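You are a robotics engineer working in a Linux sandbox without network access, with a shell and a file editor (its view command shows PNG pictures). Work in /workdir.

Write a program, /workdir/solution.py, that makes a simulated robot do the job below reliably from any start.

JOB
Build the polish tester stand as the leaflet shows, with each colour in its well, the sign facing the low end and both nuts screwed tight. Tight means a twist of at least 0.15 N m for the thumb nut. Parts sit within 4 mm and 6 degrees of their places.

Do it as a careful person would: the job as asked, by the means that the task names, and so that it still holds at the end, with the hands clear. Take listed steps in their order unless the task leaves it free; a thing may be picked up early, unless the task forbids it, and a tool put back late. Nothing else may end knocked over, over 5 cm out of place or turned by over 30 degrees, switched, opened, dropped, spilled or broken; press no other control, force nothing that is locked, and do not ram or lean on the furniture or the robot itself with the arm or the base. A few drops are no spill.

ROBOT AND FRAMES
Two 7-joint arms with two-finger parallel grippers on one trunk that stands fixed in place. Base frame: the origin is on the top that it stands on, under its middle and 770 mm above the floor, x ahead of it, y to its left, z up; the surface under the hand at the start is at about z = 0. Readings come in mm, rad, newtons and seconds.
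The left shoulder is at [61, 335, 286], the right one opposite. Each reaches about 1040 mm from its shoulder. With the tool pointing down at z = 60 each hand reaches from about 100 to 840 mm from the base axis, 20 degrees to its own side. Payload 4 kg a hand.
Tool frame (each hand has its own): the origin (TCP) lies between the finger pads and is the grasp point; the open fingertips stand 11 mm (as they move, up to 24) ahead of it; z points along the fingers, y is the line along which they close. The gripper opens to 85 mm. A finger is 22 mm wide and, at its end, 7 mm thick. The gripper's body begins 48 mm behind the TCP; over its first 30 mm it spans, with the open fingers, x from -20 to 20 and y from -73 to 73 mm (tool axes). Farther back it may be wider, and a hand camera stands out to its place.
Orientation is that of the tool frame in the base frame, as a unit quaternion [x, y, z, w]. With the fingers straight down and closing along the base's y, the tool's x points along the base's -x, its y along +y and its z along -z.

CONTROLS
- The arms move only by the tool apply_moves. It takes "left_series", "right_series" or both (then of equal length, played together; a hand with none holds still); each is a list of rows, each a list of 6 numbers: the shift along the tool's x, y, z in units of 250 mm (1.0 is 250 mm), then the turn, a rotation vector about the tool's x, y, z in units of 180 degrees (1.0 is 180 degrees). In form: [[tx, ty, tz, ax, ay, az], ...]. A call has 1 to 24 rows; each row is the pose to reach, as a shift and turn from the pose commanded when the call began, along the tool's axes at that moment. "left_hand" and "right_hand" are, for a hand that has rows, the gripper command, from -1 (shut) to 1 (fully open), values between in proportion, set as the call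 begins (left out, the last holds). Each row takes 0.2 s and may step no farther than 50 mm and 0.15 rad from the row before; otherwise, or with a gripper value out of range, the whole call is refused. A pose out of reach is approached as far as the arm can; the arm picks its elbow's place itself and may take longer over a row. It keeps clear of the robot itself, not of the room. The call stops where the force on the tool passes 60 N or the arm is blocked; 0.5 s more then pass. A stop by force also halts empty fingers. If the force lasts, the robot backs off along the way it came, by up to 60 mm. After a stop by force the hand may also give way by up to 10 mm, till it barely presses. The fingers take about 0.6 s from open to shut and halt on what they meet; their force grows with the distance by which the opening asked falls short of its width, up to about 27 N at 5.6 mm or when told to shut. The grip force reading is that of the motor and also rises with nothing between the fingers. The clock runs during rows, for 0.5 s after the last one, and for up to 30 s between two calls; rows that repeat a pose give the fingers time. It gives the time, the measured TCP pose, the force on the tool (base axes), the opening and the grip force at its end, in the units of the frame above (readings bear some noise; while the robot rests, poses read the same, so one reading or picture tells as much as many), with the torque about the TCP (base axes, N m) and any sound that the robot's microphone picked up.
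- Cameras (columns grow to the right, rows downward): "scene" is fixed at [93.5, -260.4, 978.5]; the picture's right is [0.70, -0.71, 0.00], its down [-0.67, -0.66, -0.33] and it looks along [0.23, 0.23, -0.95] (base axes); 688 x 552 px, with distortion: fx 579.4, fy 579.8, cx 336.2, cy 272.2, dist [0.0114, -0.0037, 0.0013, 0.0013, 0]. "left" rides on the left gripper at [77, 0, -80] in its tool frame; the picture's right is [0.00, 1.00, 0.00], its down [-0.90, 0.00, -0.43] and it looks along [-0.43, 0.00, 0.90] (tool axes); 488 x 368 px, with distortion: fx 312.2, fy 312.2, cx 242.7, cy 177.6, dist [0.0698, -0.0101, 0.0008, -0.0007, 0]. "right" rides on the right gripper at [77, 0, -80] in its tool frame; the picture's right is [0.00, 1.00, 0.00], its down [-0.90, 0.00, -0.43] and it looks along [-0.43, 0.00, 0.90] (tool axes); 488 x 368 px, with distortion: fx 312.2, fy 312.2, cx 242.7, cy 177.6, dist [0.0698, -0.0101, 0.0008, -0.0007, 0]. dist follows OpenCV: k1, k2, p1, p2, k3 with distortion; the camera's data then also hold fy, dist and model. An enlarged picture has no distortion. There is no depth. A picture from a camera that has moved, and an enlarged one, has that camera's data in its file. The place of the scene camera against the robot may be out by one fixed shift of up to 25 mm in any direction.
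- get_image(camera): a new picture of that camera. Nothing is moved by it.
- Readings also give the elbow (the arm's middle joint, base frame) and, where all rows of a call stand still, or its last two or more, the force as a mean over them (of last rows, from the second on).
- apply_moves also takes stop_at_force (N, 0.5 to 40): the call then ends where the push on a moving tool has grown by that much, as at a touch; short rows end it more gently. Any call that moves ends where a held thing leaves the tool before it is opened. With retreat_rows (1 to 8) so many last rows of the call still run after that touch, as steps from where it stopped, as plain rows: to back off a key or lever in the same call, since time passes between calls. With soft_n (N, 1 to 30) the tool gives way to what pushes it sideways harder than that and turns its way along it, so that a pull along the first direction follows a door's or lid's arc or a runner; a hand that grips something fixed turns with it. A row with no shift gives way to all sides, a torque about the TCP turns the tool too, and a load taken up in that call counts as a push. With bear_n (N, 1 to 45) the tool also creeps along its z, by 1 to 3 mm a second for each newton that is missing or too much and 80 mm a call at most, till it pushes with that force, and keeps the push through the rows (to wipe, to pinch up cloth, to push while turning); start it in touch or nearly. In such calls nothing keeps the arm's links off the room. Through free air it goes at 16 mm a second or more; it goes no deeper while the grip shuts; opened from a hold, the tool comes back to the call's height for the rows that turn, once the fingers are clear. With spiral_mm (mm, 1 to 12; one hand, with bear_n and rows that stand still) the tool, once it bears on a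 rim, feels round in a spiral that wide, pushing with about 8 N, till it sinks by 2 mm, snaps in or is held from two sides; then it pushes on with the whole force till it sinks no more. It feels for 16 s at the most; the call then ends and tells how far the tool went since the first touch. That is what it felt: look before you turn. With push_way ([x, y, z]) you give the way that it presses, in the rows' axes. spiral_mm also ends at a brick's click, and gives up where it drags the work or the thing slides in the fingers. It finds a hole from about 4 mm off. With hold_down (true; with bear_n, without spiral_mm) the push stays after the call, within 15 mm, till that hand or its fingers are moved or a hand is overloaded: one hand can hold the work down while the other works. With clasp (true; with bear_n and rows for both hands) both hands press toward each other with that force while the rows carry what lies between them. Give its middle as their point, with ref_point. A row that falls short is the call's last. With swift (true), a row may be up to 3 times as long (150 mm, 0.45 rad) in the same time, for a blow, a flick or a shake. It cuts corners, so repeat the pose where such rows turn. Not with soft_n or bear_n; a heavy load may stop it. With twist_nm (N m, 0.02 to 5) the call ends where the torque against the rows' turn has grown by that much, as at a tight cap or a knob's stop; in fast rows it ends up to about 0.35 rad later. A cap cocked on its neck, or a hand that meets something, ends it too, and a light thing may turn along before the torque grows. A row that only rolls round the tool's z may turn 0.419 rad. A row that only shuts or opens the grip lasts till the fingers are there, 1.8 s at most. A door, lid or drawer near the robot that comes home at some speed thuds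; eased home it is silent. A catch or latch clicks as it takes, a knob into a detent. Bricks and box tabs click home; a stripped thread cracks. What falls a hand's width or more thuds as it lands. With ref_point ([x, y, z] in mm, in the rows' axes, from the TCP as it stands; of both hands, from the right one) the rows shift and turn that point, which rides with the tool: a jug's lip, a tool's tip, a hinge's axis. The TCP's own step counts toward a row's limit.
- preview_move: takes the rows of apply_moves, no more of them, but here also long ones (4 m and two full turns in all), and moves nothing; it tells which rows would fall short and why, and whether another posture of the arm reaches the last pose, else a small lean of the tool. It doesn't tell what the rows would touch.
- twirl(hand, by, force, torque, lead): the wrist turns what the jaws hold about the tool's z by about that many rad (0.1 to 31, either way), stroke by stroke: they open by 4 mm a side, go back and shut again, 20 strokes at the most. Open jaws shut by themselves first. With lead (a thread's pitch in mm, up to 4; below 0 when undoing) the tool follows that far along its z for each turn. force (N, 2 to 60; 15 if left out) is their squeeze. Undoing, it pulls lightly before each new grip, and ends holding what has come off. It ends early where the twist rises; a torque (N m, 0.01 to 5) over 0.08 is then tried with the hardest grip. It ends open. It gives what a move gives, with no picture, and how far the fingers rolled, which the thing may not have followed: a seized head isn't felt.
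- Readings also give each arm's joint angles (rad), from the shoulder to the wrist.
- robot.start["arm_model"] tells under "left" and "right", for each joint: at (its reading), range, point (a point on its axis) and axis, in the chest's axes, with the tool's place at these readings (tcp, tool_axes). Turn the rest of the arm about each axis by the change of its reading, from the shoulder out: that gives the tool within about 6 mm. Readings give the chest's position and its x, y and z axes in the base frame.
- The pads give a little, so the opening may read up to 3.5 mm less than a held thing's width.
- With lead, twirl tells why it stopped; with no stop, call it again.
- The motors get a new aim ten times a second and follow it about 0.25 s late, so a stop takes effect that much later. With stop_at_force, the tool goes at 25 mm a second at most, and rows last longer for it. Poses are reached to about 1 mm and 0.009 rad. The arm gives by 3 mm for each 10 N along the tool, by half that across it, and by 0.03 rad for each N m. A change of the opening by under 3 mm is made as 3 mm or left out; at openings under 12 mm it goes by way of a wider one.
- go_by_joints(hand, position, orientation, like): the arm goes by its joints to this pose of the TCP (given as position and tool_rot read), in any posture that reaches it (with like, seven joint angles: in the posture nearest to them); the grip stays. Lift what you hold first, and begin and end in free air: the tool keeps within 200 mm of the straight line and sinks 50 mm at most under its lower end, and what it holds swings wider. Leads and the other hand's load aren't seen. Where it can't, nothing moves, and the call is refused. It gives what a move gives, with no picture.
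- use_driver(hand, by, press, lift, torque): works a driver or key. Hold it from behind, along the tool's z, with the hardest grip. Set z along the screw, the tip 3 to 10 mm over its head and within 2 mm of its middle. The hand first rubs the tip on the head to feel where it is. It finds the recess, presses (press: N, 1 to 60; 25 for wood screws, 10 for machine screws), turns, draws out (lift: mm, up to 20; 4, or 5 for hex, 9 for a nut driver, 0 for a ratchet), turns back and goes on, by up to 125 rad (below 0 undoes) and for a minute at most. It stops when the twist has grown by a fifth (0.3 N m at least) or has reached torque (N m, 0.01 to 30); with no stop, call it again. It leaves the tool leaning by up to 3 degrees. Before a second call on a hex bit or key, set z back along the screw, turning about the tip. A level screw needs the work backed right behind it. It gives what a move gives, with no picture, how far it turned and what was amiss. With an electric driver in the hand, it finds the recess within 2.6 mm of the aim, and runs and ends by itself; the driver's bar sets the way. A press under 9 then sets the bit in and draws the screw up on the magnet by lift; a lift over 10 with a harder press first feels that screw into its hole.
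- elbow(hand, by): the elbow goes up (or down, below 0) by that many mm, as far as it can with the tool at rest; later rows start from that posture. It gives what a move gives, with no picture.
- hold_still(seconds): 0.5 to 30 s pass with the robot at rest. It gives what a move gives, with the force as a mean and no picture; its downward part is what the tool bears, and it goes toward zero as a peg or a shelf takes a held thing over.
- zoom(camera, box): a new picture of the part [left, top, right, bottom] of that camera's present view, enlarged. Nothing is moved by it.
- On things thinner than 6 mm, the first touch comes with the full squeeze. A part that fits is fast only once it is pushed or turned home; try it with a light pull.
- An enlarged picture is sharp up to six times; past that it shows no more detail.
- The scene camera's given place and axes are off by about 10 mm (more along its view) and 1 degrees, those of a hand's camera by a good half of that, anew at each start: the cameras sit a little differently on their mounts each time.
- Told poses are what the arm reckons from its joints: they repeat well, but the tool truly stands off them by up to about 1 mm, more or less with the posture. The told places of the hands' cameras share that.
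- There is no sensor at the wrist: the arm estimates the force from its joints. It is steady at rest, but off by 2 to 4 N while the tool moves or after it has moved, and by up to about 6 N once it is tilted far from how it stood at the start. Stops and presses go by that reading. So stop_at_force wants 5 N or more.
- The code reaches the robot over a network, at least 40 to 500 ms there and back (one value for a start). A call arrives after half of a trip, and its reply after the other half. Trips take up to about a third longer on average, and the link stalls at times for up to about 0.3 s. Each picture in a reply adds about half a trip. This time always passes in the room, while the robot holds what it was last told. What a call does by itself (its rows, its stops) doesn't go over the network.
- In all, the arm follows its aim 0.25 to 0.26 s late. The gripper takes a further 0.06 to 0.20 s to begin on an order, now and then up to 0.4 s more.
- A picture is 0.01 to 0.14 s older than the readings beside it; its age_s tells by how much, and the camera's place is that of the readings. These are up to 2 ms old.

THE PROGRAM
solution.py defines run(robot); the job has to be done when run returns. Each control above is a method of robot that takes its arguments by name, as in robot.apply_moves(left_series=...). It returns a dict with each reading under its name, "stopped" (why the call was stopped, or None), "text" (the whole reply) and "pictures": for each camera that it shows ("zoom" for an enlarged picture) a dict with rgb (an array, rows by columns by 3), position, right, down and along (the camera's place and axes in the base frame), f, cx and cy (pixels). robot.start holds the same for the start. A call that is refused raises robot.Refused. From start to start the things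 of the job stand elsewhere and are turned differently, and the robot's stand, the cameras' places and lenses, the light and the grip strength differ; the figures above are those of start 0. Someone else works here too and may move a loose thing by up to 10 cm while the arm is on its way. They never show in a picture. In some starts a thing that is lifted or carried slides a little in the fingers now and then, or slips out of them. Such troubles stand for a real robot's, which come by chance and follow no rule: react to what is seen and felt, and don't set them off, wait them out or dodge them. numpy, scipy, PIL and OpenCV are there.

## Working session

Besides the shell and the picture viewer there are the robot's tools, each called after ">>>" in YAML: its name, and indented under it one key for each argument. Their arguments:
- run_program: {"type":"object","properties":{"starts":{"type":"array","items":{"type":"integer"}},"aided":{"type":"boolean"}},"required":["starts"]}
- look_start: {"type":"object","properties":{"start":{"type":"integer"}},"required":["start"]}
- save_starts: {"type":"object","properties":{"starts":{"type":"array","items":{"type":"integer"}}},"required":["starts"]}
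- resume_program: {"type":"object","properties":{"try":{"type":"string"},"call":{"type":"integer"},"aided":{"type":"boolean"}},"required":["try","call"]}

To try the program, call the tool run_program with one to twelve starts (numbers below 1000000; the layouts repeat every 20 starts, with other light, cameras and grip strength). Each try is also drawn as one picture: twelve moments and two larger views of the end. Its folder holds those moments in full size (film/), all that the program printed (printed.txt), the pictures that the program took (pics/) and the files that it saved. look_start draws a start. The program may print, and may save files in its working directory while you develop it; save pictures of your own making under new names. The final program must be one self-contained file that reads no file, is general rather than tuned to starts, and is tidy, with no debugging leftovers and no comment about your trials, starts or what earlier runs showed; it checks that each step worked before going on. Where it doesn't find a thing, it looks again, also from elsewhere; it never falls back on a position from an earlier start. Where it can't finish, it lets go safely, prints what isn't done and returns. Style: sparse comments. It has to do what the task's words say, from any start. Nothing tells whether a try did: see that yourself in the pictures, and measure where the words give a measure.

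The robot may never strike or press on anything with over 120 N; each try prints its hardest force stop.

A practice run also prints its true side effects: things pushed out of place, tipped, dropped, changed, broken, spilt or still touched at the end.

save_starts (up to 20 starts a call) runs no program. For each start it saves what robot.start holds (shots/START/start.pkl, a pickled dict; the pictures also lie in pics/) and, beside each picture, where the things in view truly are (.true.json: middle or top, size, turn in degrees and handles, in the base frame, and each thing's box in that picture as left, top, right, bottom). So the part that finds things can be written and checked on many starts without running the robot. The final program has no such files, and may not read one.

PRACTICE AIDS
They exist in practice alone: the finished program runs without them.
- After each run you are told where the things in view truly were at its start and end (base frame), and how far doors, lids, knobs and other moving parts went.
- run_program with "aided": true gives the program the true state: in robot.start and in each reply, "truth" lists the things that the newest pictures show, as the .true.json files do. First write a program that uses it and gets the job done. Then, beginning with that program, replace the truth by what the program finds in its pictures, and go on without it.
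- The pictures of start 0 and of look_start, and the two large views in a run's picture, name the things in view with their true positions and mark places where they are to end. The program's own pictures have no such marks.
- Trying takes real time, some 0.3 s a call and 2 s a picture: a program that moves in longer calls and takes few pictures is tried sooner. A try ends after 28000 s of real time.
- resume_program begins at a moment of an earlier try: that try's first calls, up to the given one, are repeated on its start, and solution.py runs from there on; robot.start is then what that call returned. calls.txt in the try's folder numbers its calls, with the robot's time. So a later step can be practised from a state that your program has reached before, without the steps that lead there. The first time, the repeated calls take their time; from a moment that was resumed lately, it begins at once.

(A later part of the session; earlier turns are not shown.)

```bash
cd /workdir && wc -l src/*.py && cat build.py
```

```text
    90 src/a_geom.py
   213 src/b_shapes.py
   216 src/c_fit.py
   230 src/d_find.py
   352 src/e_scene.py
   237 src/f_arm.py
   138 src/g_plan.py
   572 src/h_job.py
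  2048 total
# build.py final | dev [key=value ...] [resume=runs/DIR:steps_done]
import sys,glob,pickle,base64,zlib,cv2
src=''.join(open(f).read() for f in sorted(glob.glob('/workdir/src/*.py')))
def items(f):
    f=open(f,'rb')
    while True:
        try:yield pickle.load(f)
        except EOFError:return
if sys.argv[1]=='dev':
    cfg=dict(a.split('=') for a in sys.argv[2:]);res=None
    if 'resume' in cfg:
        d,k=cfg.pop('resume').split(':');start=next(items(d+'/rec.pkl'))[0]
        for p in start['pictures'].values():p['rgb']=cv2.imdecode(p['rgb'],1).shape
        st=[s for s in items(d+'/states.pkl') if len(s['stand'])-1==int(k)][-1];start.pop('truth',0)
        res=base64.b64encode(zlib.compress(pickle.dumps((start,st)))).decode();print('resume at call',st['n'])
    src+='\nCONFIG=%r\nRESUME=%r\n'%({k:float(v) for k,v in cfg.items()},res)+open('/workdir/hooks.py').read()
open('/workdir/solution.py','w').write(src);compile(src,'s','exec')
```

```bash
cd /workdir && cat src/h_job.py
```

```text
# ---------------------------------------------------------------- getting about

GLANCES = np.array([rz(roll) @ DOWN @ ry(pitch) @ rx(lean) for roll in rad(np.arange(0, 360, 15))
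                    for pitch in rad(np.arange(-3, 4) * 12.7) for lean in rad(np.arange(-3, 4) * 12.7)])
SIDESTEPS = np.concatenate([np.zeros((1, 3))] + [r * ring(12) for r in range(8, 100, 8)])
DETOURS = sorted({(*np.rint(r * d[:2]), z) for d in ring(8) for r in (0, 40, 90, 150, 230) for z in (0, 70, 160)}, key=np.linalg.norm)
POSTS = np.array([far * unit(d + rise * UP) for d in ring(24)[1:11] for far, rise in ((430, 0.62), (530, 0.62), (640, 0.62), (680, 1.0))])


class Unfinished(Exception):
    """The job can't go on."""


class Mover:
    def __init__(self, robot):
        self.robot, self.scene, self.setbacks = robot, Scene(), 0
        self.arms = [Arm(robot, hand) for hand in HANDS]
        self.arms[0].other, self.arms[1].other = self.arms[::-1]

    def whim(self, *size):
        """Random costs that grow with the setbacks in a row, so that a way that fails isn't chosen again and again."""
        return np.random.default_rng(self.setbacks).random(size) * 0.4 * np.clip(self.setbacks - 1, 0, 4)

    def nearer(self, p):
        """The arm on whose side a point lies."""
        return self.arms[int(p[1] + 300 * np.diff(self.whim(2))[0] < 0)]

    def ceiling(self, arm):
        """The height above which a hand may travel."""
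        return 32 + max([FLOOR_Z + STUD_Z] + [b.heights[1] for b in self.scene.known(self.scene.leaflet, arm.held)])

    def leeway(self, arm, poses):
        """How much more than it must a hand, with its load, keeps from the fixtures at these poses."""
        fixtures = self.scene.fixtures()
        load = clearance(carry(np.array(poses) @ arm.grasp, arm.held.shape.skin), 12, fixtures) if arm.held else 60
        return min(room_for(arm, poses, 85.0, 0.0, fixtures), load) - 18

    def eased(self, arm, T, shifts):
        """Pose T with the first of these shifts that brings it within reach and into open air."""
        poses = np.repeat(T[None], len(shifts), 0)
        poses[:, :3, 3] += shifts
        slack = arm.solve(poses)[1]
        return next((P for P in poses[slack > min(0.02, slack.max() - 0.01)] if self.leeway(arm, [P]) > 0), T)

    def column(self, arm, T):
        """The way up from pose T to above everything, as straight as the arm's reach allows."""
        rise = self.ceiling(arm) - arm.lowest(T)
        path, steps = [T], int(np.ceil(max(rise - 8, 0) / 45))
        for _ in range(steps):
            path.append(self.eased(arm, at(z=rise / steps) @ path[-1], SIDESTEPS))
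        return path

    def aloft(self, arm, T):
        return self.column(arm, T)[-1]

    def route(self, arm, start, goal):
        """The paths up, across above everything, and down. The way across bends round fixtures and, if it can, the other arm."""
        up, down = self.column(arm, start), self.column(arm, goal)[::-1]
        direct = np.array(arm.sweep(up[-1], down[0]))
        direct[1:-1, 2, 3] += np.maximum(0, self.ceiling(arm) - arm.lowest(direct[1:-1]))
        bulge = np.minimum(1, 2 * np.sin(np.linspace(0, np.pi, len(direct))))
        margins = lambda P: np.array([self.leeway(arm, P), 400 * arm.solve(P)[1].min() - 8, arm.spacing(P) - 25])
        needed, least = np.minimum(0, margins(direct[[0, -1]]) - 3), np.inf
        for shift in DETOURS:
            path = direct.copy()
            path[:, :3, 3] += np.outer(bulge, shift)
            cost = np.maximum(0, needed - margins(path)) @ (10, 10, 1) + np.linalg.norm(shift) / 20
            if cost < least:
                least, across = cost, list(path[1:])
            if least <= np.linalg.norm(shift) / 20:
                break
        return up, across, down

    def follow(self, arm, route, gap):
        up, across, down = route
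        if arm.is_cramped:
            if len(up) > 1:
                arm.go(up)
            arm.straighten()
            up, across, down = self.route(arm, arm.T, down[-1])
        arm.watching = False
        arm.go(up, across, down, gap=gap, brisk=len(up) == len(down) == 1)

    def travel(self, arm, goal, gap=None):
        """Takes a hand to a pose. The other arm gets out of the way first."""
        route = self.route(arm, arm.T, goal)
        if arm.spacing(sum(route, []), self.column(arm.other, arm.other.T)) < 15:
            self.park(arm.other, sum(route, []))
            route = self.route(arm, arm.T, goal)
        self.follow(arm, route, gap)

    def vantage(self, arm, target, distance, along=None, twist=None, aim=-0.2, tries=None):
        """A pose from which the camera has the target in view, looking along a direction if one is given, or None."""
        eye = arm.camera @ arm.mount
        poses, rays = GLANCES.copy(), GLANCES[:, :3, :3] @ eye[:3, :3] @ unit([0, aim, 1])
        poses[:, :3, 3] = target - distance * rays - poses[:, :3, :3] @ eye[:3, 3]
        farther = np.maximum(0, self.ceiling(arm) - arm.lowest(poses)) / np.maximum(-rays[:, 2], 0.1)
        poses[:, :3, 3] -= farther[:, None] * rays
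        joints, slack = arm.solve(poses)
        cost = farther / 400 + 0.3 * np.abs(joints[:, 6] - (arm.joints[6] if twist is None else twist)) + 0.03 / (np.abs(slack) + 0.01)
        cost += np.maximum(0, 330 - np.linalg.norm((poses[:, :3, 3] - arm.other.shoulder)[:, :2], axis=1)) / 120 + self.whim(len(poses))
        cost += 1.5 * np.arccos(np.clip(-poses[:, 2, 2], -1, 1)) if along is None else 4 * np.linalg.norm(rays - unit(along), axis=1)
        ranked = poses[[k for k in np.argsort(cost) if slack[k] > 0.04]]
        return next((T for T in ranked[:tries] if self.leeway(arm, [T]) > 0), None)

    def behold(self, arm, target, distance, points=None, **wishes):
        """Goes to where a target can be seen from and takes a picture."""
        T = self.vantage(arm, np.asarray(target, float), distance, **wishes)
        if T is None:
            raise Setback("there is nowhere to look at it from")
        self.travel(arm, T)
        return arm.look(points, 30.0)

    def merit_as_watcher(self, arm, T, path, axis):
        """How well an arm at pose T keeps clear of the other one's path, sees the end of it, and looks along a level axis."""
        eye, spot = place(T @ arm.camera, (0, 0, 0)), place(path[-1], (0, 0, 30)) + 30 * ring(6)
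        hidden = [b.shape.hides(carry(inv(b.T), spot), place(inv(b.T), eye), 10) for b in arm.links(T)[:2] + arm.other.links(path[-1])]
        facing = 0.75 if axis is None else min(0.75, abs(unit((self.scene.centre - eye)[:2]) @ axis[:2]))
        return min(arm.spacing([T], path), 50) / 30 + facing - np.any(hidden, 0).mean()

    def park(self, arm, path, axis=None, insist=True):
        """Takes an arm to a post at its own side, with its camera on the stand. The other arm goes first if it bars the way."""
        posts = []
        for offset, whim in zip(POSTS * (1, arm.side, 1), self.whim(len(POSTS))):
            T = self.vantage(arm, self.scene.centre, np.linalg.norm(offset), -offset, twist=0, aim=0.35, tries=20)
            if T is not None:
                effort = np.linalg.norm(offset) + 0.3 * abs(offset[0]) + 0.2 * apart(arm.T, T)[0] + max(0, 200 - T[0, 3])
                posts.append((self.merit_as_watcher(arm, T, [arm.other.T, *path], axis) - effort / 2000 - whim / 2, T))
        if not posts:
            raise Setback(f"there is nowhere for the {arm.hand} arm to wait")
        post = max(posts, key=lambda post: post[0])[1]
        route = self.route(arm, arm.T, post)
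        if insist and arm.spacing(route[1]) < min(0, arm.spacing(route[0])):
            self.park(arm.other, sum(route, []), insist=False)
            route = self.route(arm, arm.T, post)
        self.follow(arm, route, None if arm.held or len(route[0]) > 1 else 85)
        arm.watching, arm.axis = not arm.held, axis

    def post_watcher(self, arm, path, axis):
        """Has the other arm watch the stand, along a level axis if one is given, while this one follows a path to its work."""
        other = arm.other
        tried = axis is None or (other.axis is not None and abs(other.axis @ axis) > 0.95)
        if not other.watching or self.merit_as_watcher(other, other.T, path, None if tried else axis) < 2.1:
            self.park(other, path, axis)

    def withdraw(self):
        """Backs the hands off from whatever they are close to."""
        for arm in self.arms:
            if arm.lowest(arm.T) < self.ceiling(arm) - 20:
                with suppress(Setback):
                    arm.go(at(z=25) @ arm.T if arm.held else arm.T @ at(z=-25))


# ---------------------------------------------------------------- looking for things

class Looker(Mover):
    def survey(self):
        scene = self.scene
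        wide = [self.behold(arm, (310, 265 * arm.side - 35, 0), 540, along=-UP, twist=0, aim=0) for arm in self.arms[::-1]]
        for _ in range(3):
            scene.base.T = search(wide, [Body(BASE, UPRIGHT, "brown")], headings_for(BASE, UPRIGHT), (100, -300), (520, 300), count=1)[0][1]
            x, y, _ = scene.base.middle
            close = []
            for arm in self.arms:
                wide.append(self.behold(arm, (330, y + 260 * arm.side - 30, 0), 540, along=-UP, twist=arm.side * QUARTER, aim=0))
                for twist in arm.side * np.array([QUARTER, 0, -QUARTER]):
                    close.append(self.behold(arm, (x, y, FLOOR_Z), 335, scene.base.points, along=-UP, twist=twist, aim=-0.05))
            wide.append(self.behold(arm, (x + 170, y - 40, 0), 520, along=(0.25, 0.1, -1), twist=0, aim=0))
            if self.calibrate(wide, close):
                break
        else:
            raise Unfinished("the base or its gold strip wasn't found")
        scene.find_all(wide)
        for y in (-330, 330, 0):
            if any(b.T is None for b in [scene.leaflet, *scene.boards, *scene.parts]):
                arm = self.nearer(np.array([400, y, 0]))
                wide.append(self.behold(arm, (340, y, 0), 560, along=-UP, twist=-arm.side * QUARTER, aim=0))
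                scene.find_all(wide)
        scene.map_table(wide)

    def calibrate(self, wide, close):
        """Finds how the cameras sit on the hands, and which way the base faces. Tells if that worked."""
        base, pairs = self.scene.base, []
        for view in close:
            seen = sight_base(view, base.T)
            pairs += [(view, base, *pair[2:]) for pair in pair_edges([view], [seen], [], 0.5)] if seen else []
        if any(sum(pair[0].arm is arm for pair in pairs) < 2 for arm in self.arms):
            return False
        groups = [[v for v in wide + close if v.arm is arm] for arm in self.arms]
        mounts = [Freedom(views, [v.told for v in views], (4, 4, 10), 0.4) for views in groups]
        freedoms = [*mounts, Freedom([base], base.T, (20, 20, 0.3), (0.05, 0.05, 5)), *(Freedom([v], v.told, 0.4, 0.08) for v in wide + close)]
        for trust in (100, 10, 1):
            adjust(pairs, freedoms, trust=trust)
        fit(wide + close, [base], freedoms, reaches=(3, 2, 1, 0.6))
        for arm, mount in zip(self.arms, mounts):
            arm.mount = pose(mount.moved[:3], turn(mount.moved[3:])) @ arm.mount
        for view in wide + close:
            view.T = view.told @ view.arm.mount
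        front, back = (np.mean([gold_strip(v, base.T @ rz(a)) for v in close]) for a in (0, np.pi))
        base.T = base.T @ rz(np.pi * (back > front))
        return agreement(close, base, within=1.0)[0] > 0.45 and abs(front - back) > 0.04

    def circle(self, target, distance):
        """Pictures of a place from above and from three sides."""
        arm = self.nearer(target)
        rays = [-UP] + [0.7 * d - UP for d in ring(3) * (-1, arm.side, 1)]
        return [self.behold(arm, target, distance, along=ray, aim=-0.1) for ray in rays]

    def seek(self, part, fallen=False):
        """Looks for a part round where it was last, lying in any way, then all over the table."""
        scene, (x, y, _) = self.scene, self.scene.base.middle
        if part.last is not None:
            target = np.r_[np.clip(part.last[:2], (130, -540), (560, 540)), 30]
            if not fallen and self.setbacks < 2:
                scene.locate(part, [self.behold(self.nearer(target), target, 420, aim=-0.1)], target[:2] - 150, target[:2] + 150)
            if part.T is None:
                scene.rediscover(part, self.circle(target, 400), target)
        for target in (x, y, 0), (310, y - 290, 0), (310, y + 270, 0), (200, 0, 0), (500, y - 250, 0), (500, y + 250, 0):
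            if part.T is None:
                arm = self.nearer(np.array(target))
                scene.locate(part, [self.behold(arm, target, 500, along=(0, s / 5, -1), twist=s * QUARTER, aim=-0.1) for s in (arm.side, -arm.side)])
                if part.T is not None:
                    target = part.middle
                    scene.rediscover(part, self.circle(target, 360), target)
        if part.T is None:
            raise Setback("it wasn't found")

    def find_stand(self, arm):
        for twist in (None, -arm.side * QUARTER, arm.side * QUARTER):
            if self.scene.follow_stand(self.behold(arm, self.scene.base.middle, 480, twist=twist)):
                return
        raise Setback("the stand isn't where it was")

    def read_sign(self, sign):
        """Looks at the sign's faces till it has seen the lettering, and turns its frame to suit."""
        faces = [sign.T, sign.T @ rz(np.pi)]
        for k in 2 * sorted((0, 1), key=lambda k: faces[k][0, 1] + 3 * faces[k][2, 1]):
            arm = self.nearer(sign.middle)
            view = self.behold(arm, sign.middle, 330, sign.points, along=0.6 * faces[k][:3, 1] - UP, aim=-0.05)
            trial = Body(SIGN, faces[k])
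            if self.scene.settle(trial, [view], self.scene.known(sign, self.scene.leaflet)) < 0.3:
                sign.forget()
                raise Setback("it isn't where it was")
            if place(inv(trial.T), view.T[:3, 3])[1] < -40 and lettering(view, trial.T) > 35:
                sign.T = trial.T
                return
        raise Setback("its lettering wasn't seen")

    def both_views(self, arm, points):
        """Close pictures of some points at the stand from the working hand and the watching one. The stand is fitted to them."""
        own = arm.look(points, 25.0)
        shown = self.scene.fit_stand([own], 4.0)
        if shown is not None and shown < 0.3:
            raise Setback("the stand doesn't look as expected")
        far = arm.other.look(points, 35.0)
        arm.other.watching = self.scene.line_up(far)
        return [own, far] if arm.other.watching else [own]

    def inspect(self):
        """Looks the stand over from all sides. Parts that don't sit as they should no longer count as fitted."""
        scene = self.scene
        views = self.circle(scene.base.middle + 60 * UP, 440)
        if not scene.follow_stand(views[0]):
            self.find_stand(views[0].arm)
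        views = [view for view in views if scene.line_up(view)] or views
        for part in scene.order[::-1]:
            if part in scene.stand and not scene.is_pinned(part) and not scene.verify(part, views):
                print(f"{part.name}: it doesn't sit in its place")


# ---------------------------------------------------------------- the job

# How far above its seat a part meets what takes it.
ENTRY = {SIDE: 14.0, BRACE: 36.0, TRAY: 14.0, BOTTLE: 12.0, SIGN: 19.0, NUT: 11.0}
# How a side enters its slot, one end first: shift across and along, height of that end over the rim, slant in degrees.
LEAD_IN = [(0, 2.5, 3, 2), (0, 2.5, -0.5, 2), (0, 2.5, -2.5, 2)] + [(x, 2.5, -2.5, 2) for x in (2, 4, 2, 0, -2, -4, -2, 0, 1.5, 0)]
LEAD_IN += [(0, 0, -2.5, 2), (0, -1.5, -2.5, 2), (0, -1.5, -4.5, 2), (0, -1.5, -7, 2), (0, -1, -7, 1), (0, 0, -7, 0)]
STROKE, TIGHT = rad(110), 0.3


def shortfall(part, seat):
    """How far the higher end of a part is above its seat."""
    return (part.points - carry(seat, part.shape.edges[:, 0]))[:, 2].max()


def watch_axis(part, tool):
    """The direction from which a long part's slide between the fingers shows."""
    return None if part.shape in ROUND else unit(tool[:3, 1] * (1, 1, 0))


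class Job(Looker):
    fallen = hemmed = None

    # ---- taking and leaving

    def choose(self, part, final):
        """The next pick and place for a part: on its way to its seat, or else just out of the way."""
        scene, shape = self.scene, part.shape
        allowed = (lambda G: G[:, 2, 2] < -0.999) if shape is NUT and final else None
        way = lambda goals, spots: plan(self.arms, shape, part.T, goals, spots, scene.obstacles(part), self.whim, allowed)
        if final:
            leg = way([scene.seat(part)], []) or way([scene.seat(part)], scene.spots_for(part))
        else:
            leg = way(scene.spots_for(part), [])
        if leg is None:
            self.hemmed = part
            raise Setback("there is no way to take it")
        leg.final &= final
        return leg

    def take(self, part, final=True):
        scene, shape = self.scene, part.shape
        if shape is SIGN and final:
            self.read_sign(part)
        leg = self.choose(part, final)
        arm, before = leg.arm, part.T
        far = self.behold(arm, part.middle, 330, twist=arm.solve(leg.start @ leg.G)[0][6])
        scene.update(far)
        if part.T is None or scene.settle(part, [far], scene.known(part, scene.leaflet)) < 0.2:
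            part.T = before
            part.forget()
            raise Setback("it isn't where it was")
        if np.linalg.norm(part.middle - place(before, shape.middle)) > 25:
            raise Setback("it has been moved")
        leg = self.choose(part, final)
        arm, gap = leg.arm, opening(leg.width)
        if leg.final:
            self.post_watcher(arm, sum(self.route(arm, leg.start @ leg.G, leg.end @ leg.G), []), watch_axis(part, leg.end @ leg.G))
        self.travel(arm, leg.start @ leg.G @ at(z=-BACK), gap)
        if scene.study(part, [far, arm.look(part.points)]) < 0.35:
            part.forget()
            raise Setback("it doesn't look as expected")
        T = nearest_twin(shape, part.T, leg.start)
        tool = T @ leg.G
        if apart(T, leg.start)[1] > 0.25 or room_for(arm, stations(tool), gap, leg.width, scene.obstacles(part)) < 0:
            raise Setback("it lies otherwise than it seemed")
        arm.go(tool @ at(z=-BACK * 0.75))
        if arm.feel(tool, 9.0):
            raise Setback("the fingers met something")
        arm.grip(0)
        if abs(arm.gap - leg.width) > 4:
            arm.grip(gap)
            part.forget()
            raise Setback("the fingers didn't shut on it")
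        arm.held, arm.grasp, arm.leg = part, inv(leg.G), leg
        arm.go(at(z=30) @ arm.T)

    def fit_load(self, arm, views):
        """Finds how the held part sits between the fingers, where it may have slid. Returns how well its edges agree."""
        share = self.scene.refit(arm.held, views, arm.T @ at(z=6))
        arm.grasp = inv(arm.T) @ arm.held.T
        return share

    def can_leave(self, arm, T):
        """Whether the arm can set its load down at pose T and get away."""
        tool = T @ inv(arm.grasp)
        poses, width = stations(tool), arm.leg.width
        return arm.solve(poses[:3])[1].min() > -0.03 and room_for(arm, poses, opening(width), width, self.scene.obstacles(arm.held)) > -0.5

    def release(self, arm):
        arm.held = None
        arm.grip(opening(arm.leg.width))
        arm.go(arm.T @ at(z=-BACK))

    def put_down(self, arm):
        """Leaves the held part on a free spot."""
        scene, part = self.scene, arm.held
        spots = [] if arm.leg.final or arm.leg.end is None else [arm.leg.end]
        spots += [twin for T in scene.spots_for(part) for twin in twins(part.shape, T)]
        T = next((T for T in spots if self.can_leave(arm, T)), None)
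        if T is None:
            raise Unfinished(f"there is nowhere to put the {part.name} down")
        arm.leg.final, arm.leg.end = False, None
        self.travel(arm, self.aloft(arm, T @ inv(arm.grasp)))
        scene.update(arm.look(), part)
        if not self.can_leave(arm, T) or min(b.gap_to(carry(T, part.shape.skin)) for b in scene.known(part)) < 5:
            raise Setback("the spot isn't free")
        self.travel(arm, at(z=25) @ T @ inv(arm.grasp))
        self.fit_load(arm, [arm.look(part.points)])
        arm.go(at(z=20) @ T @ inv(arm.grasp))
        arm.feel(at(z=-5) @ T @ inv(arm.grasp), 6.0, 1.5)
        if part.T[2, 3] - T[2, 3] > 17:
            raise Setback("it met something on its way down")
        self.release(arm)
        part.T = T
        if scene.settle(part, [arm.look(part.points, 25.0)], scene.known(part, scene.leaflet)) < 0.3:
            part.forget()

    # ---- fitting parts

    def aim(self, arm):
        """Measures the held part against the stand. Tells if the pictures leave no doubt."""
        part = arm.held
        views = self.both_views(arm, np.r_[part.points, carry(self.scene.seat(part), part.shape.edges[:, 0])])
        share = self.fit_load(arm, views)
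        if share < 0.3:
            raise Setback("it doesn't look as expected between the fingers")
        return share > 0.5

    def lower(self, arm, seat, entry, depth):
        """Brings the held part down to within some depth of its seat, working it in wherever it meets a rim."""
        part, tool, (across, along) = arm.held, seat @ inv(arm.grasp), self.scene.base.T[:3, :2].T
        if part.shape is SIDE:
            path = [seat @ at(x, y - 67, entry + z) @ rx(rad(a)) @ at(y=67) @ inv(arm.grasp) for x, y, z, a in LEAD_IN]
            if arm.feel(path[0], 10.0):
                return
            arm.play(path[1:], stop_at_force=12)
        elif arm.feel(at(z=entry + 4) @ tool, 10.0):
            return
        for _ in range(5):
            arm.feel(at(z=-3) @ tool, 7.0, 2.0)
            short, sweeps = shortfall(part, seat), [3 * along, 3.5 * across]
            if part.shape is BRACE:
                sweeps = [2.5 * along, 4 * along] if short > 18 else [4 * across, 6 * across]
            if short < depth or part.shape is SIDE or not arm.wiggle(sweeps):
                break
            tool = at(*((arm.T @ arm.grasp)[:2, 3] - seat[:2, 3])) @ seat @ inv(arm.grasp)

    def insert(self, arm):
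        scene, part, leg = self.scene, arm.held, arm.leg
        entry = ENTRY[part.shape] + 20 * (part.shape is TRAY and part.slot[1, 3] < 0)
        depth = 7.5 if part.shape is NUT else 3.0
        seat = lambda: nearest_twin(part.shape, scene.seat(part), leg.end)
        above = lambda z: at(z=z) @ seat() @ inv(arm.grasp)
        self.travel(arm, self.aloft(arm, above(entry)))
        view = arm.look()
        if not scene.follow_stand(view):
            self.find_stand(arm)
        scene.update(view, part)
        self.post_watcher(arm, self.column(arm, above(0))[::-1], watch_axis(part, above(0)))
        self.travel(arm, above(entry + 36))
        sure = self.aim(arm) and np.dot(apart(arm.T, above(entry + 36)), (1, 150)) < 5
        for attempt in range(5):
            if not self.can_leave(arm, seat()):
                break
            if attempt or not sure:
                clear = entry + 9 - part.heights[0] + seat()[2, 3]
                if clear > 2:
                    arm.go(at(z=clear) @ arm.T)
                arm.feel(above(entry + 9), 10.0)
                self.aim(arm)
            self.lower(arm, seat(), entry, depth)
            if shortfall(part, seat()) < depth + 3:
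                self.aim(arm)
                if shortfall(part, seat()) < depth:
                    return
        arm.go(at(z=entry + 9) @ arm.T)
        leg.final, leg.end = False, None
        raise Setback("it doesn't go in from this grip")

    def screw(self, nut):
        """Turns a nut that sits on its stud, in strokes that keep clear of the sign, till it is tight. Returns the arm that did it."""
        scene, width = self.scene, HOLDS[NUT][0][2]
        gap, hold = width + 9, at(z=8 + fingertip(width)) @ DOWN
        arc = lambda G: np.array([scene.seat(nut) @ G @ rz(a) for a in np.linspace(-STROKE / 2, STROKE / 2, 6)])
        ease = lambda arm, G: (min(arm.solve(arc(G))[1].min(), 0.25) - 0.1 * arm.watching
                               + min(room_for(arm, arc(G), gap, width, scene.obstacles(nut)), 2) / 10)
        arm, G = max(((arm, hold @ rz(a)) for arm in self.arms for a in (0, np.pi)), key=lambda way: ease(*way))
        self.post_watcher(arm, self.column(arm, arc(G)[0])[::-1], None)
        for bout in range(6):
            self.travel(arm, arc(G)[0] @ at(z=-BACK), gap)
            scene.refit(nut, self.both_views(arm, np.r_[nut.points, nut.points - 40 * UP]), nut.T)
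            if not scene.is_home(nut):
                raise Setback("it isn't on its stud")
            poses = arc(G)
            arm.go(poses[0] @ at(z=-20))
            if arm.feel(poses[0], 9.0):
                raise Setback("the fingers met something")
            for _ in range(7):
                arm.grip(0)
                if abs(arm.gap - width) > 4:
                    arm.grip(gap)
                    raise Setback("the fingers didn't shut on it")
                if arm.play(list(poses[1:]), twist_nm=0.28):
                    arm.roll(poses[1], gap)
                    if arm.tighten(TIGHT if bout < 4 else 0.2):
                        arm.go(arm.T @ at(z=-BACK))
                        nut.T = scene.seat(nut)
                        return arm
                arm.roll(poses[0], gap)
        raise Setback("it doesn't get tight")

    def confirm(self, part, arm):
        """Checks in close pictures that a part sits in its place, and counts it to the stand."""
        scene = self.scene
        if arm is None:
            arm = self.nearer(part.middle)
            self.behold(arm, part.middle, 300)
            self.post_watcher(arm, [arm.T], watch_axis(part, part.T @ rz(QUARTER * (part.shape is SIDE))))
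        if not scene.verify(part, self.both_views(arm, part.points)):
            raise Setback("it doesn't sit in its place")
        self.setbacks = 0

    def advance(self, part):
        """Takes the next step toward having a part fitted."""
        scene = self.scene
        arm = next((arm for arm in self.arms if arm.held), None)
        if arm and arm.held is part and arm.leg.final:
            self.insert(arm)
            self.release(arm)
        elif arm:
            return self.put_down(arm)
        elif self.fallen:
            fallen, self.fallen = self.fallen, None
            near = np.linalg.norm((fallen.last - scene.base.middle)[:2]) < 230
            with suppress(Setback):
                self.seek(fallen, True)
            return self.inspect() if near else None
        elif self.hemmed:
            hemmed, self.hemmed = self.hemmed, None
            neighbour = scene.neighbour(hemmed) if self.setbacks % 2 == 0 else None
            return self.take(neighbour, final=False) if neighbour else hemmed.forget()
        elif part.T is None:
            return self.seek(part)
        elif not scene.is_home(part):
            stray = next((p for p in scene.parts if p is not part and scene.is_in_the_way(p)), None)
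            return self.take(stray or part, final=stray is None)
        self.confirm(part, self.screw(part) if part.shape is NUT else arm)

    def build(self):
        tries = Counter()
        while not self.attempt("survey", tries, self.survey):
            pass
        for _ in range(3):
            while todo := self.scene.todo():
                self.attempt(todo[0], tries, self.advance, todo[0])
            while not self.attempt("inspection", tries, self.inspect):
                pass
            if not self.scene.todo():
                return
        raise Unfinished("the stand doesn't pass its inspection")

    def attempt(self, what, tries, step, *arguments):
        """Runs a step and tells if it went through."""
        name = getattr(what, "name", what)
        tries[what] += 1
        if tries[what] > (30 if isinstance(what, Body) else 4):
            raise Unfinished(f"too many attempts for the {name}")
        try:
            step(*arguments)
            return True
        except (Setback, self.robot.Refused) as why:
            print(f"{name}: {why}")
            self.fallen, self.setbacks = getattr(why, "part", self.fallen), self.setbacks + 1
            self.withdraw()
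            return False

    def finish(self):
        """Lets go of whatever is still held and takes the hands clear."""
        for arm in self.arms:
            for _ in range(3):
                with suppress(Setback, Unfinished, self.robot.Refused):
                    if arm.held:
                        self.put_down(arm)
            with suppress(Setback, self.robot.Refused):
                if arm.held:
                    arm.feel(at(z=-arm.held.heights[0]) @ arm.T, 6.0, 20.0)
                    self.release(arm)
        for arm in self.arms:
            with suppress(Setback, self.robot.Refused):
                arm.go(self.column(arm, arm.T), gap=None if arm.held else opening(min(arm.gap, 71)))


def run(robot):
    job = Job(robot)
    try:
        job.build()
    except Unfinished as why:
        print(f"Stopped: {why}. Not fitted: {', '.join(part.name for part in job.scene.todo()) or 'nothing that was seen'}.")
    job.finish()
```

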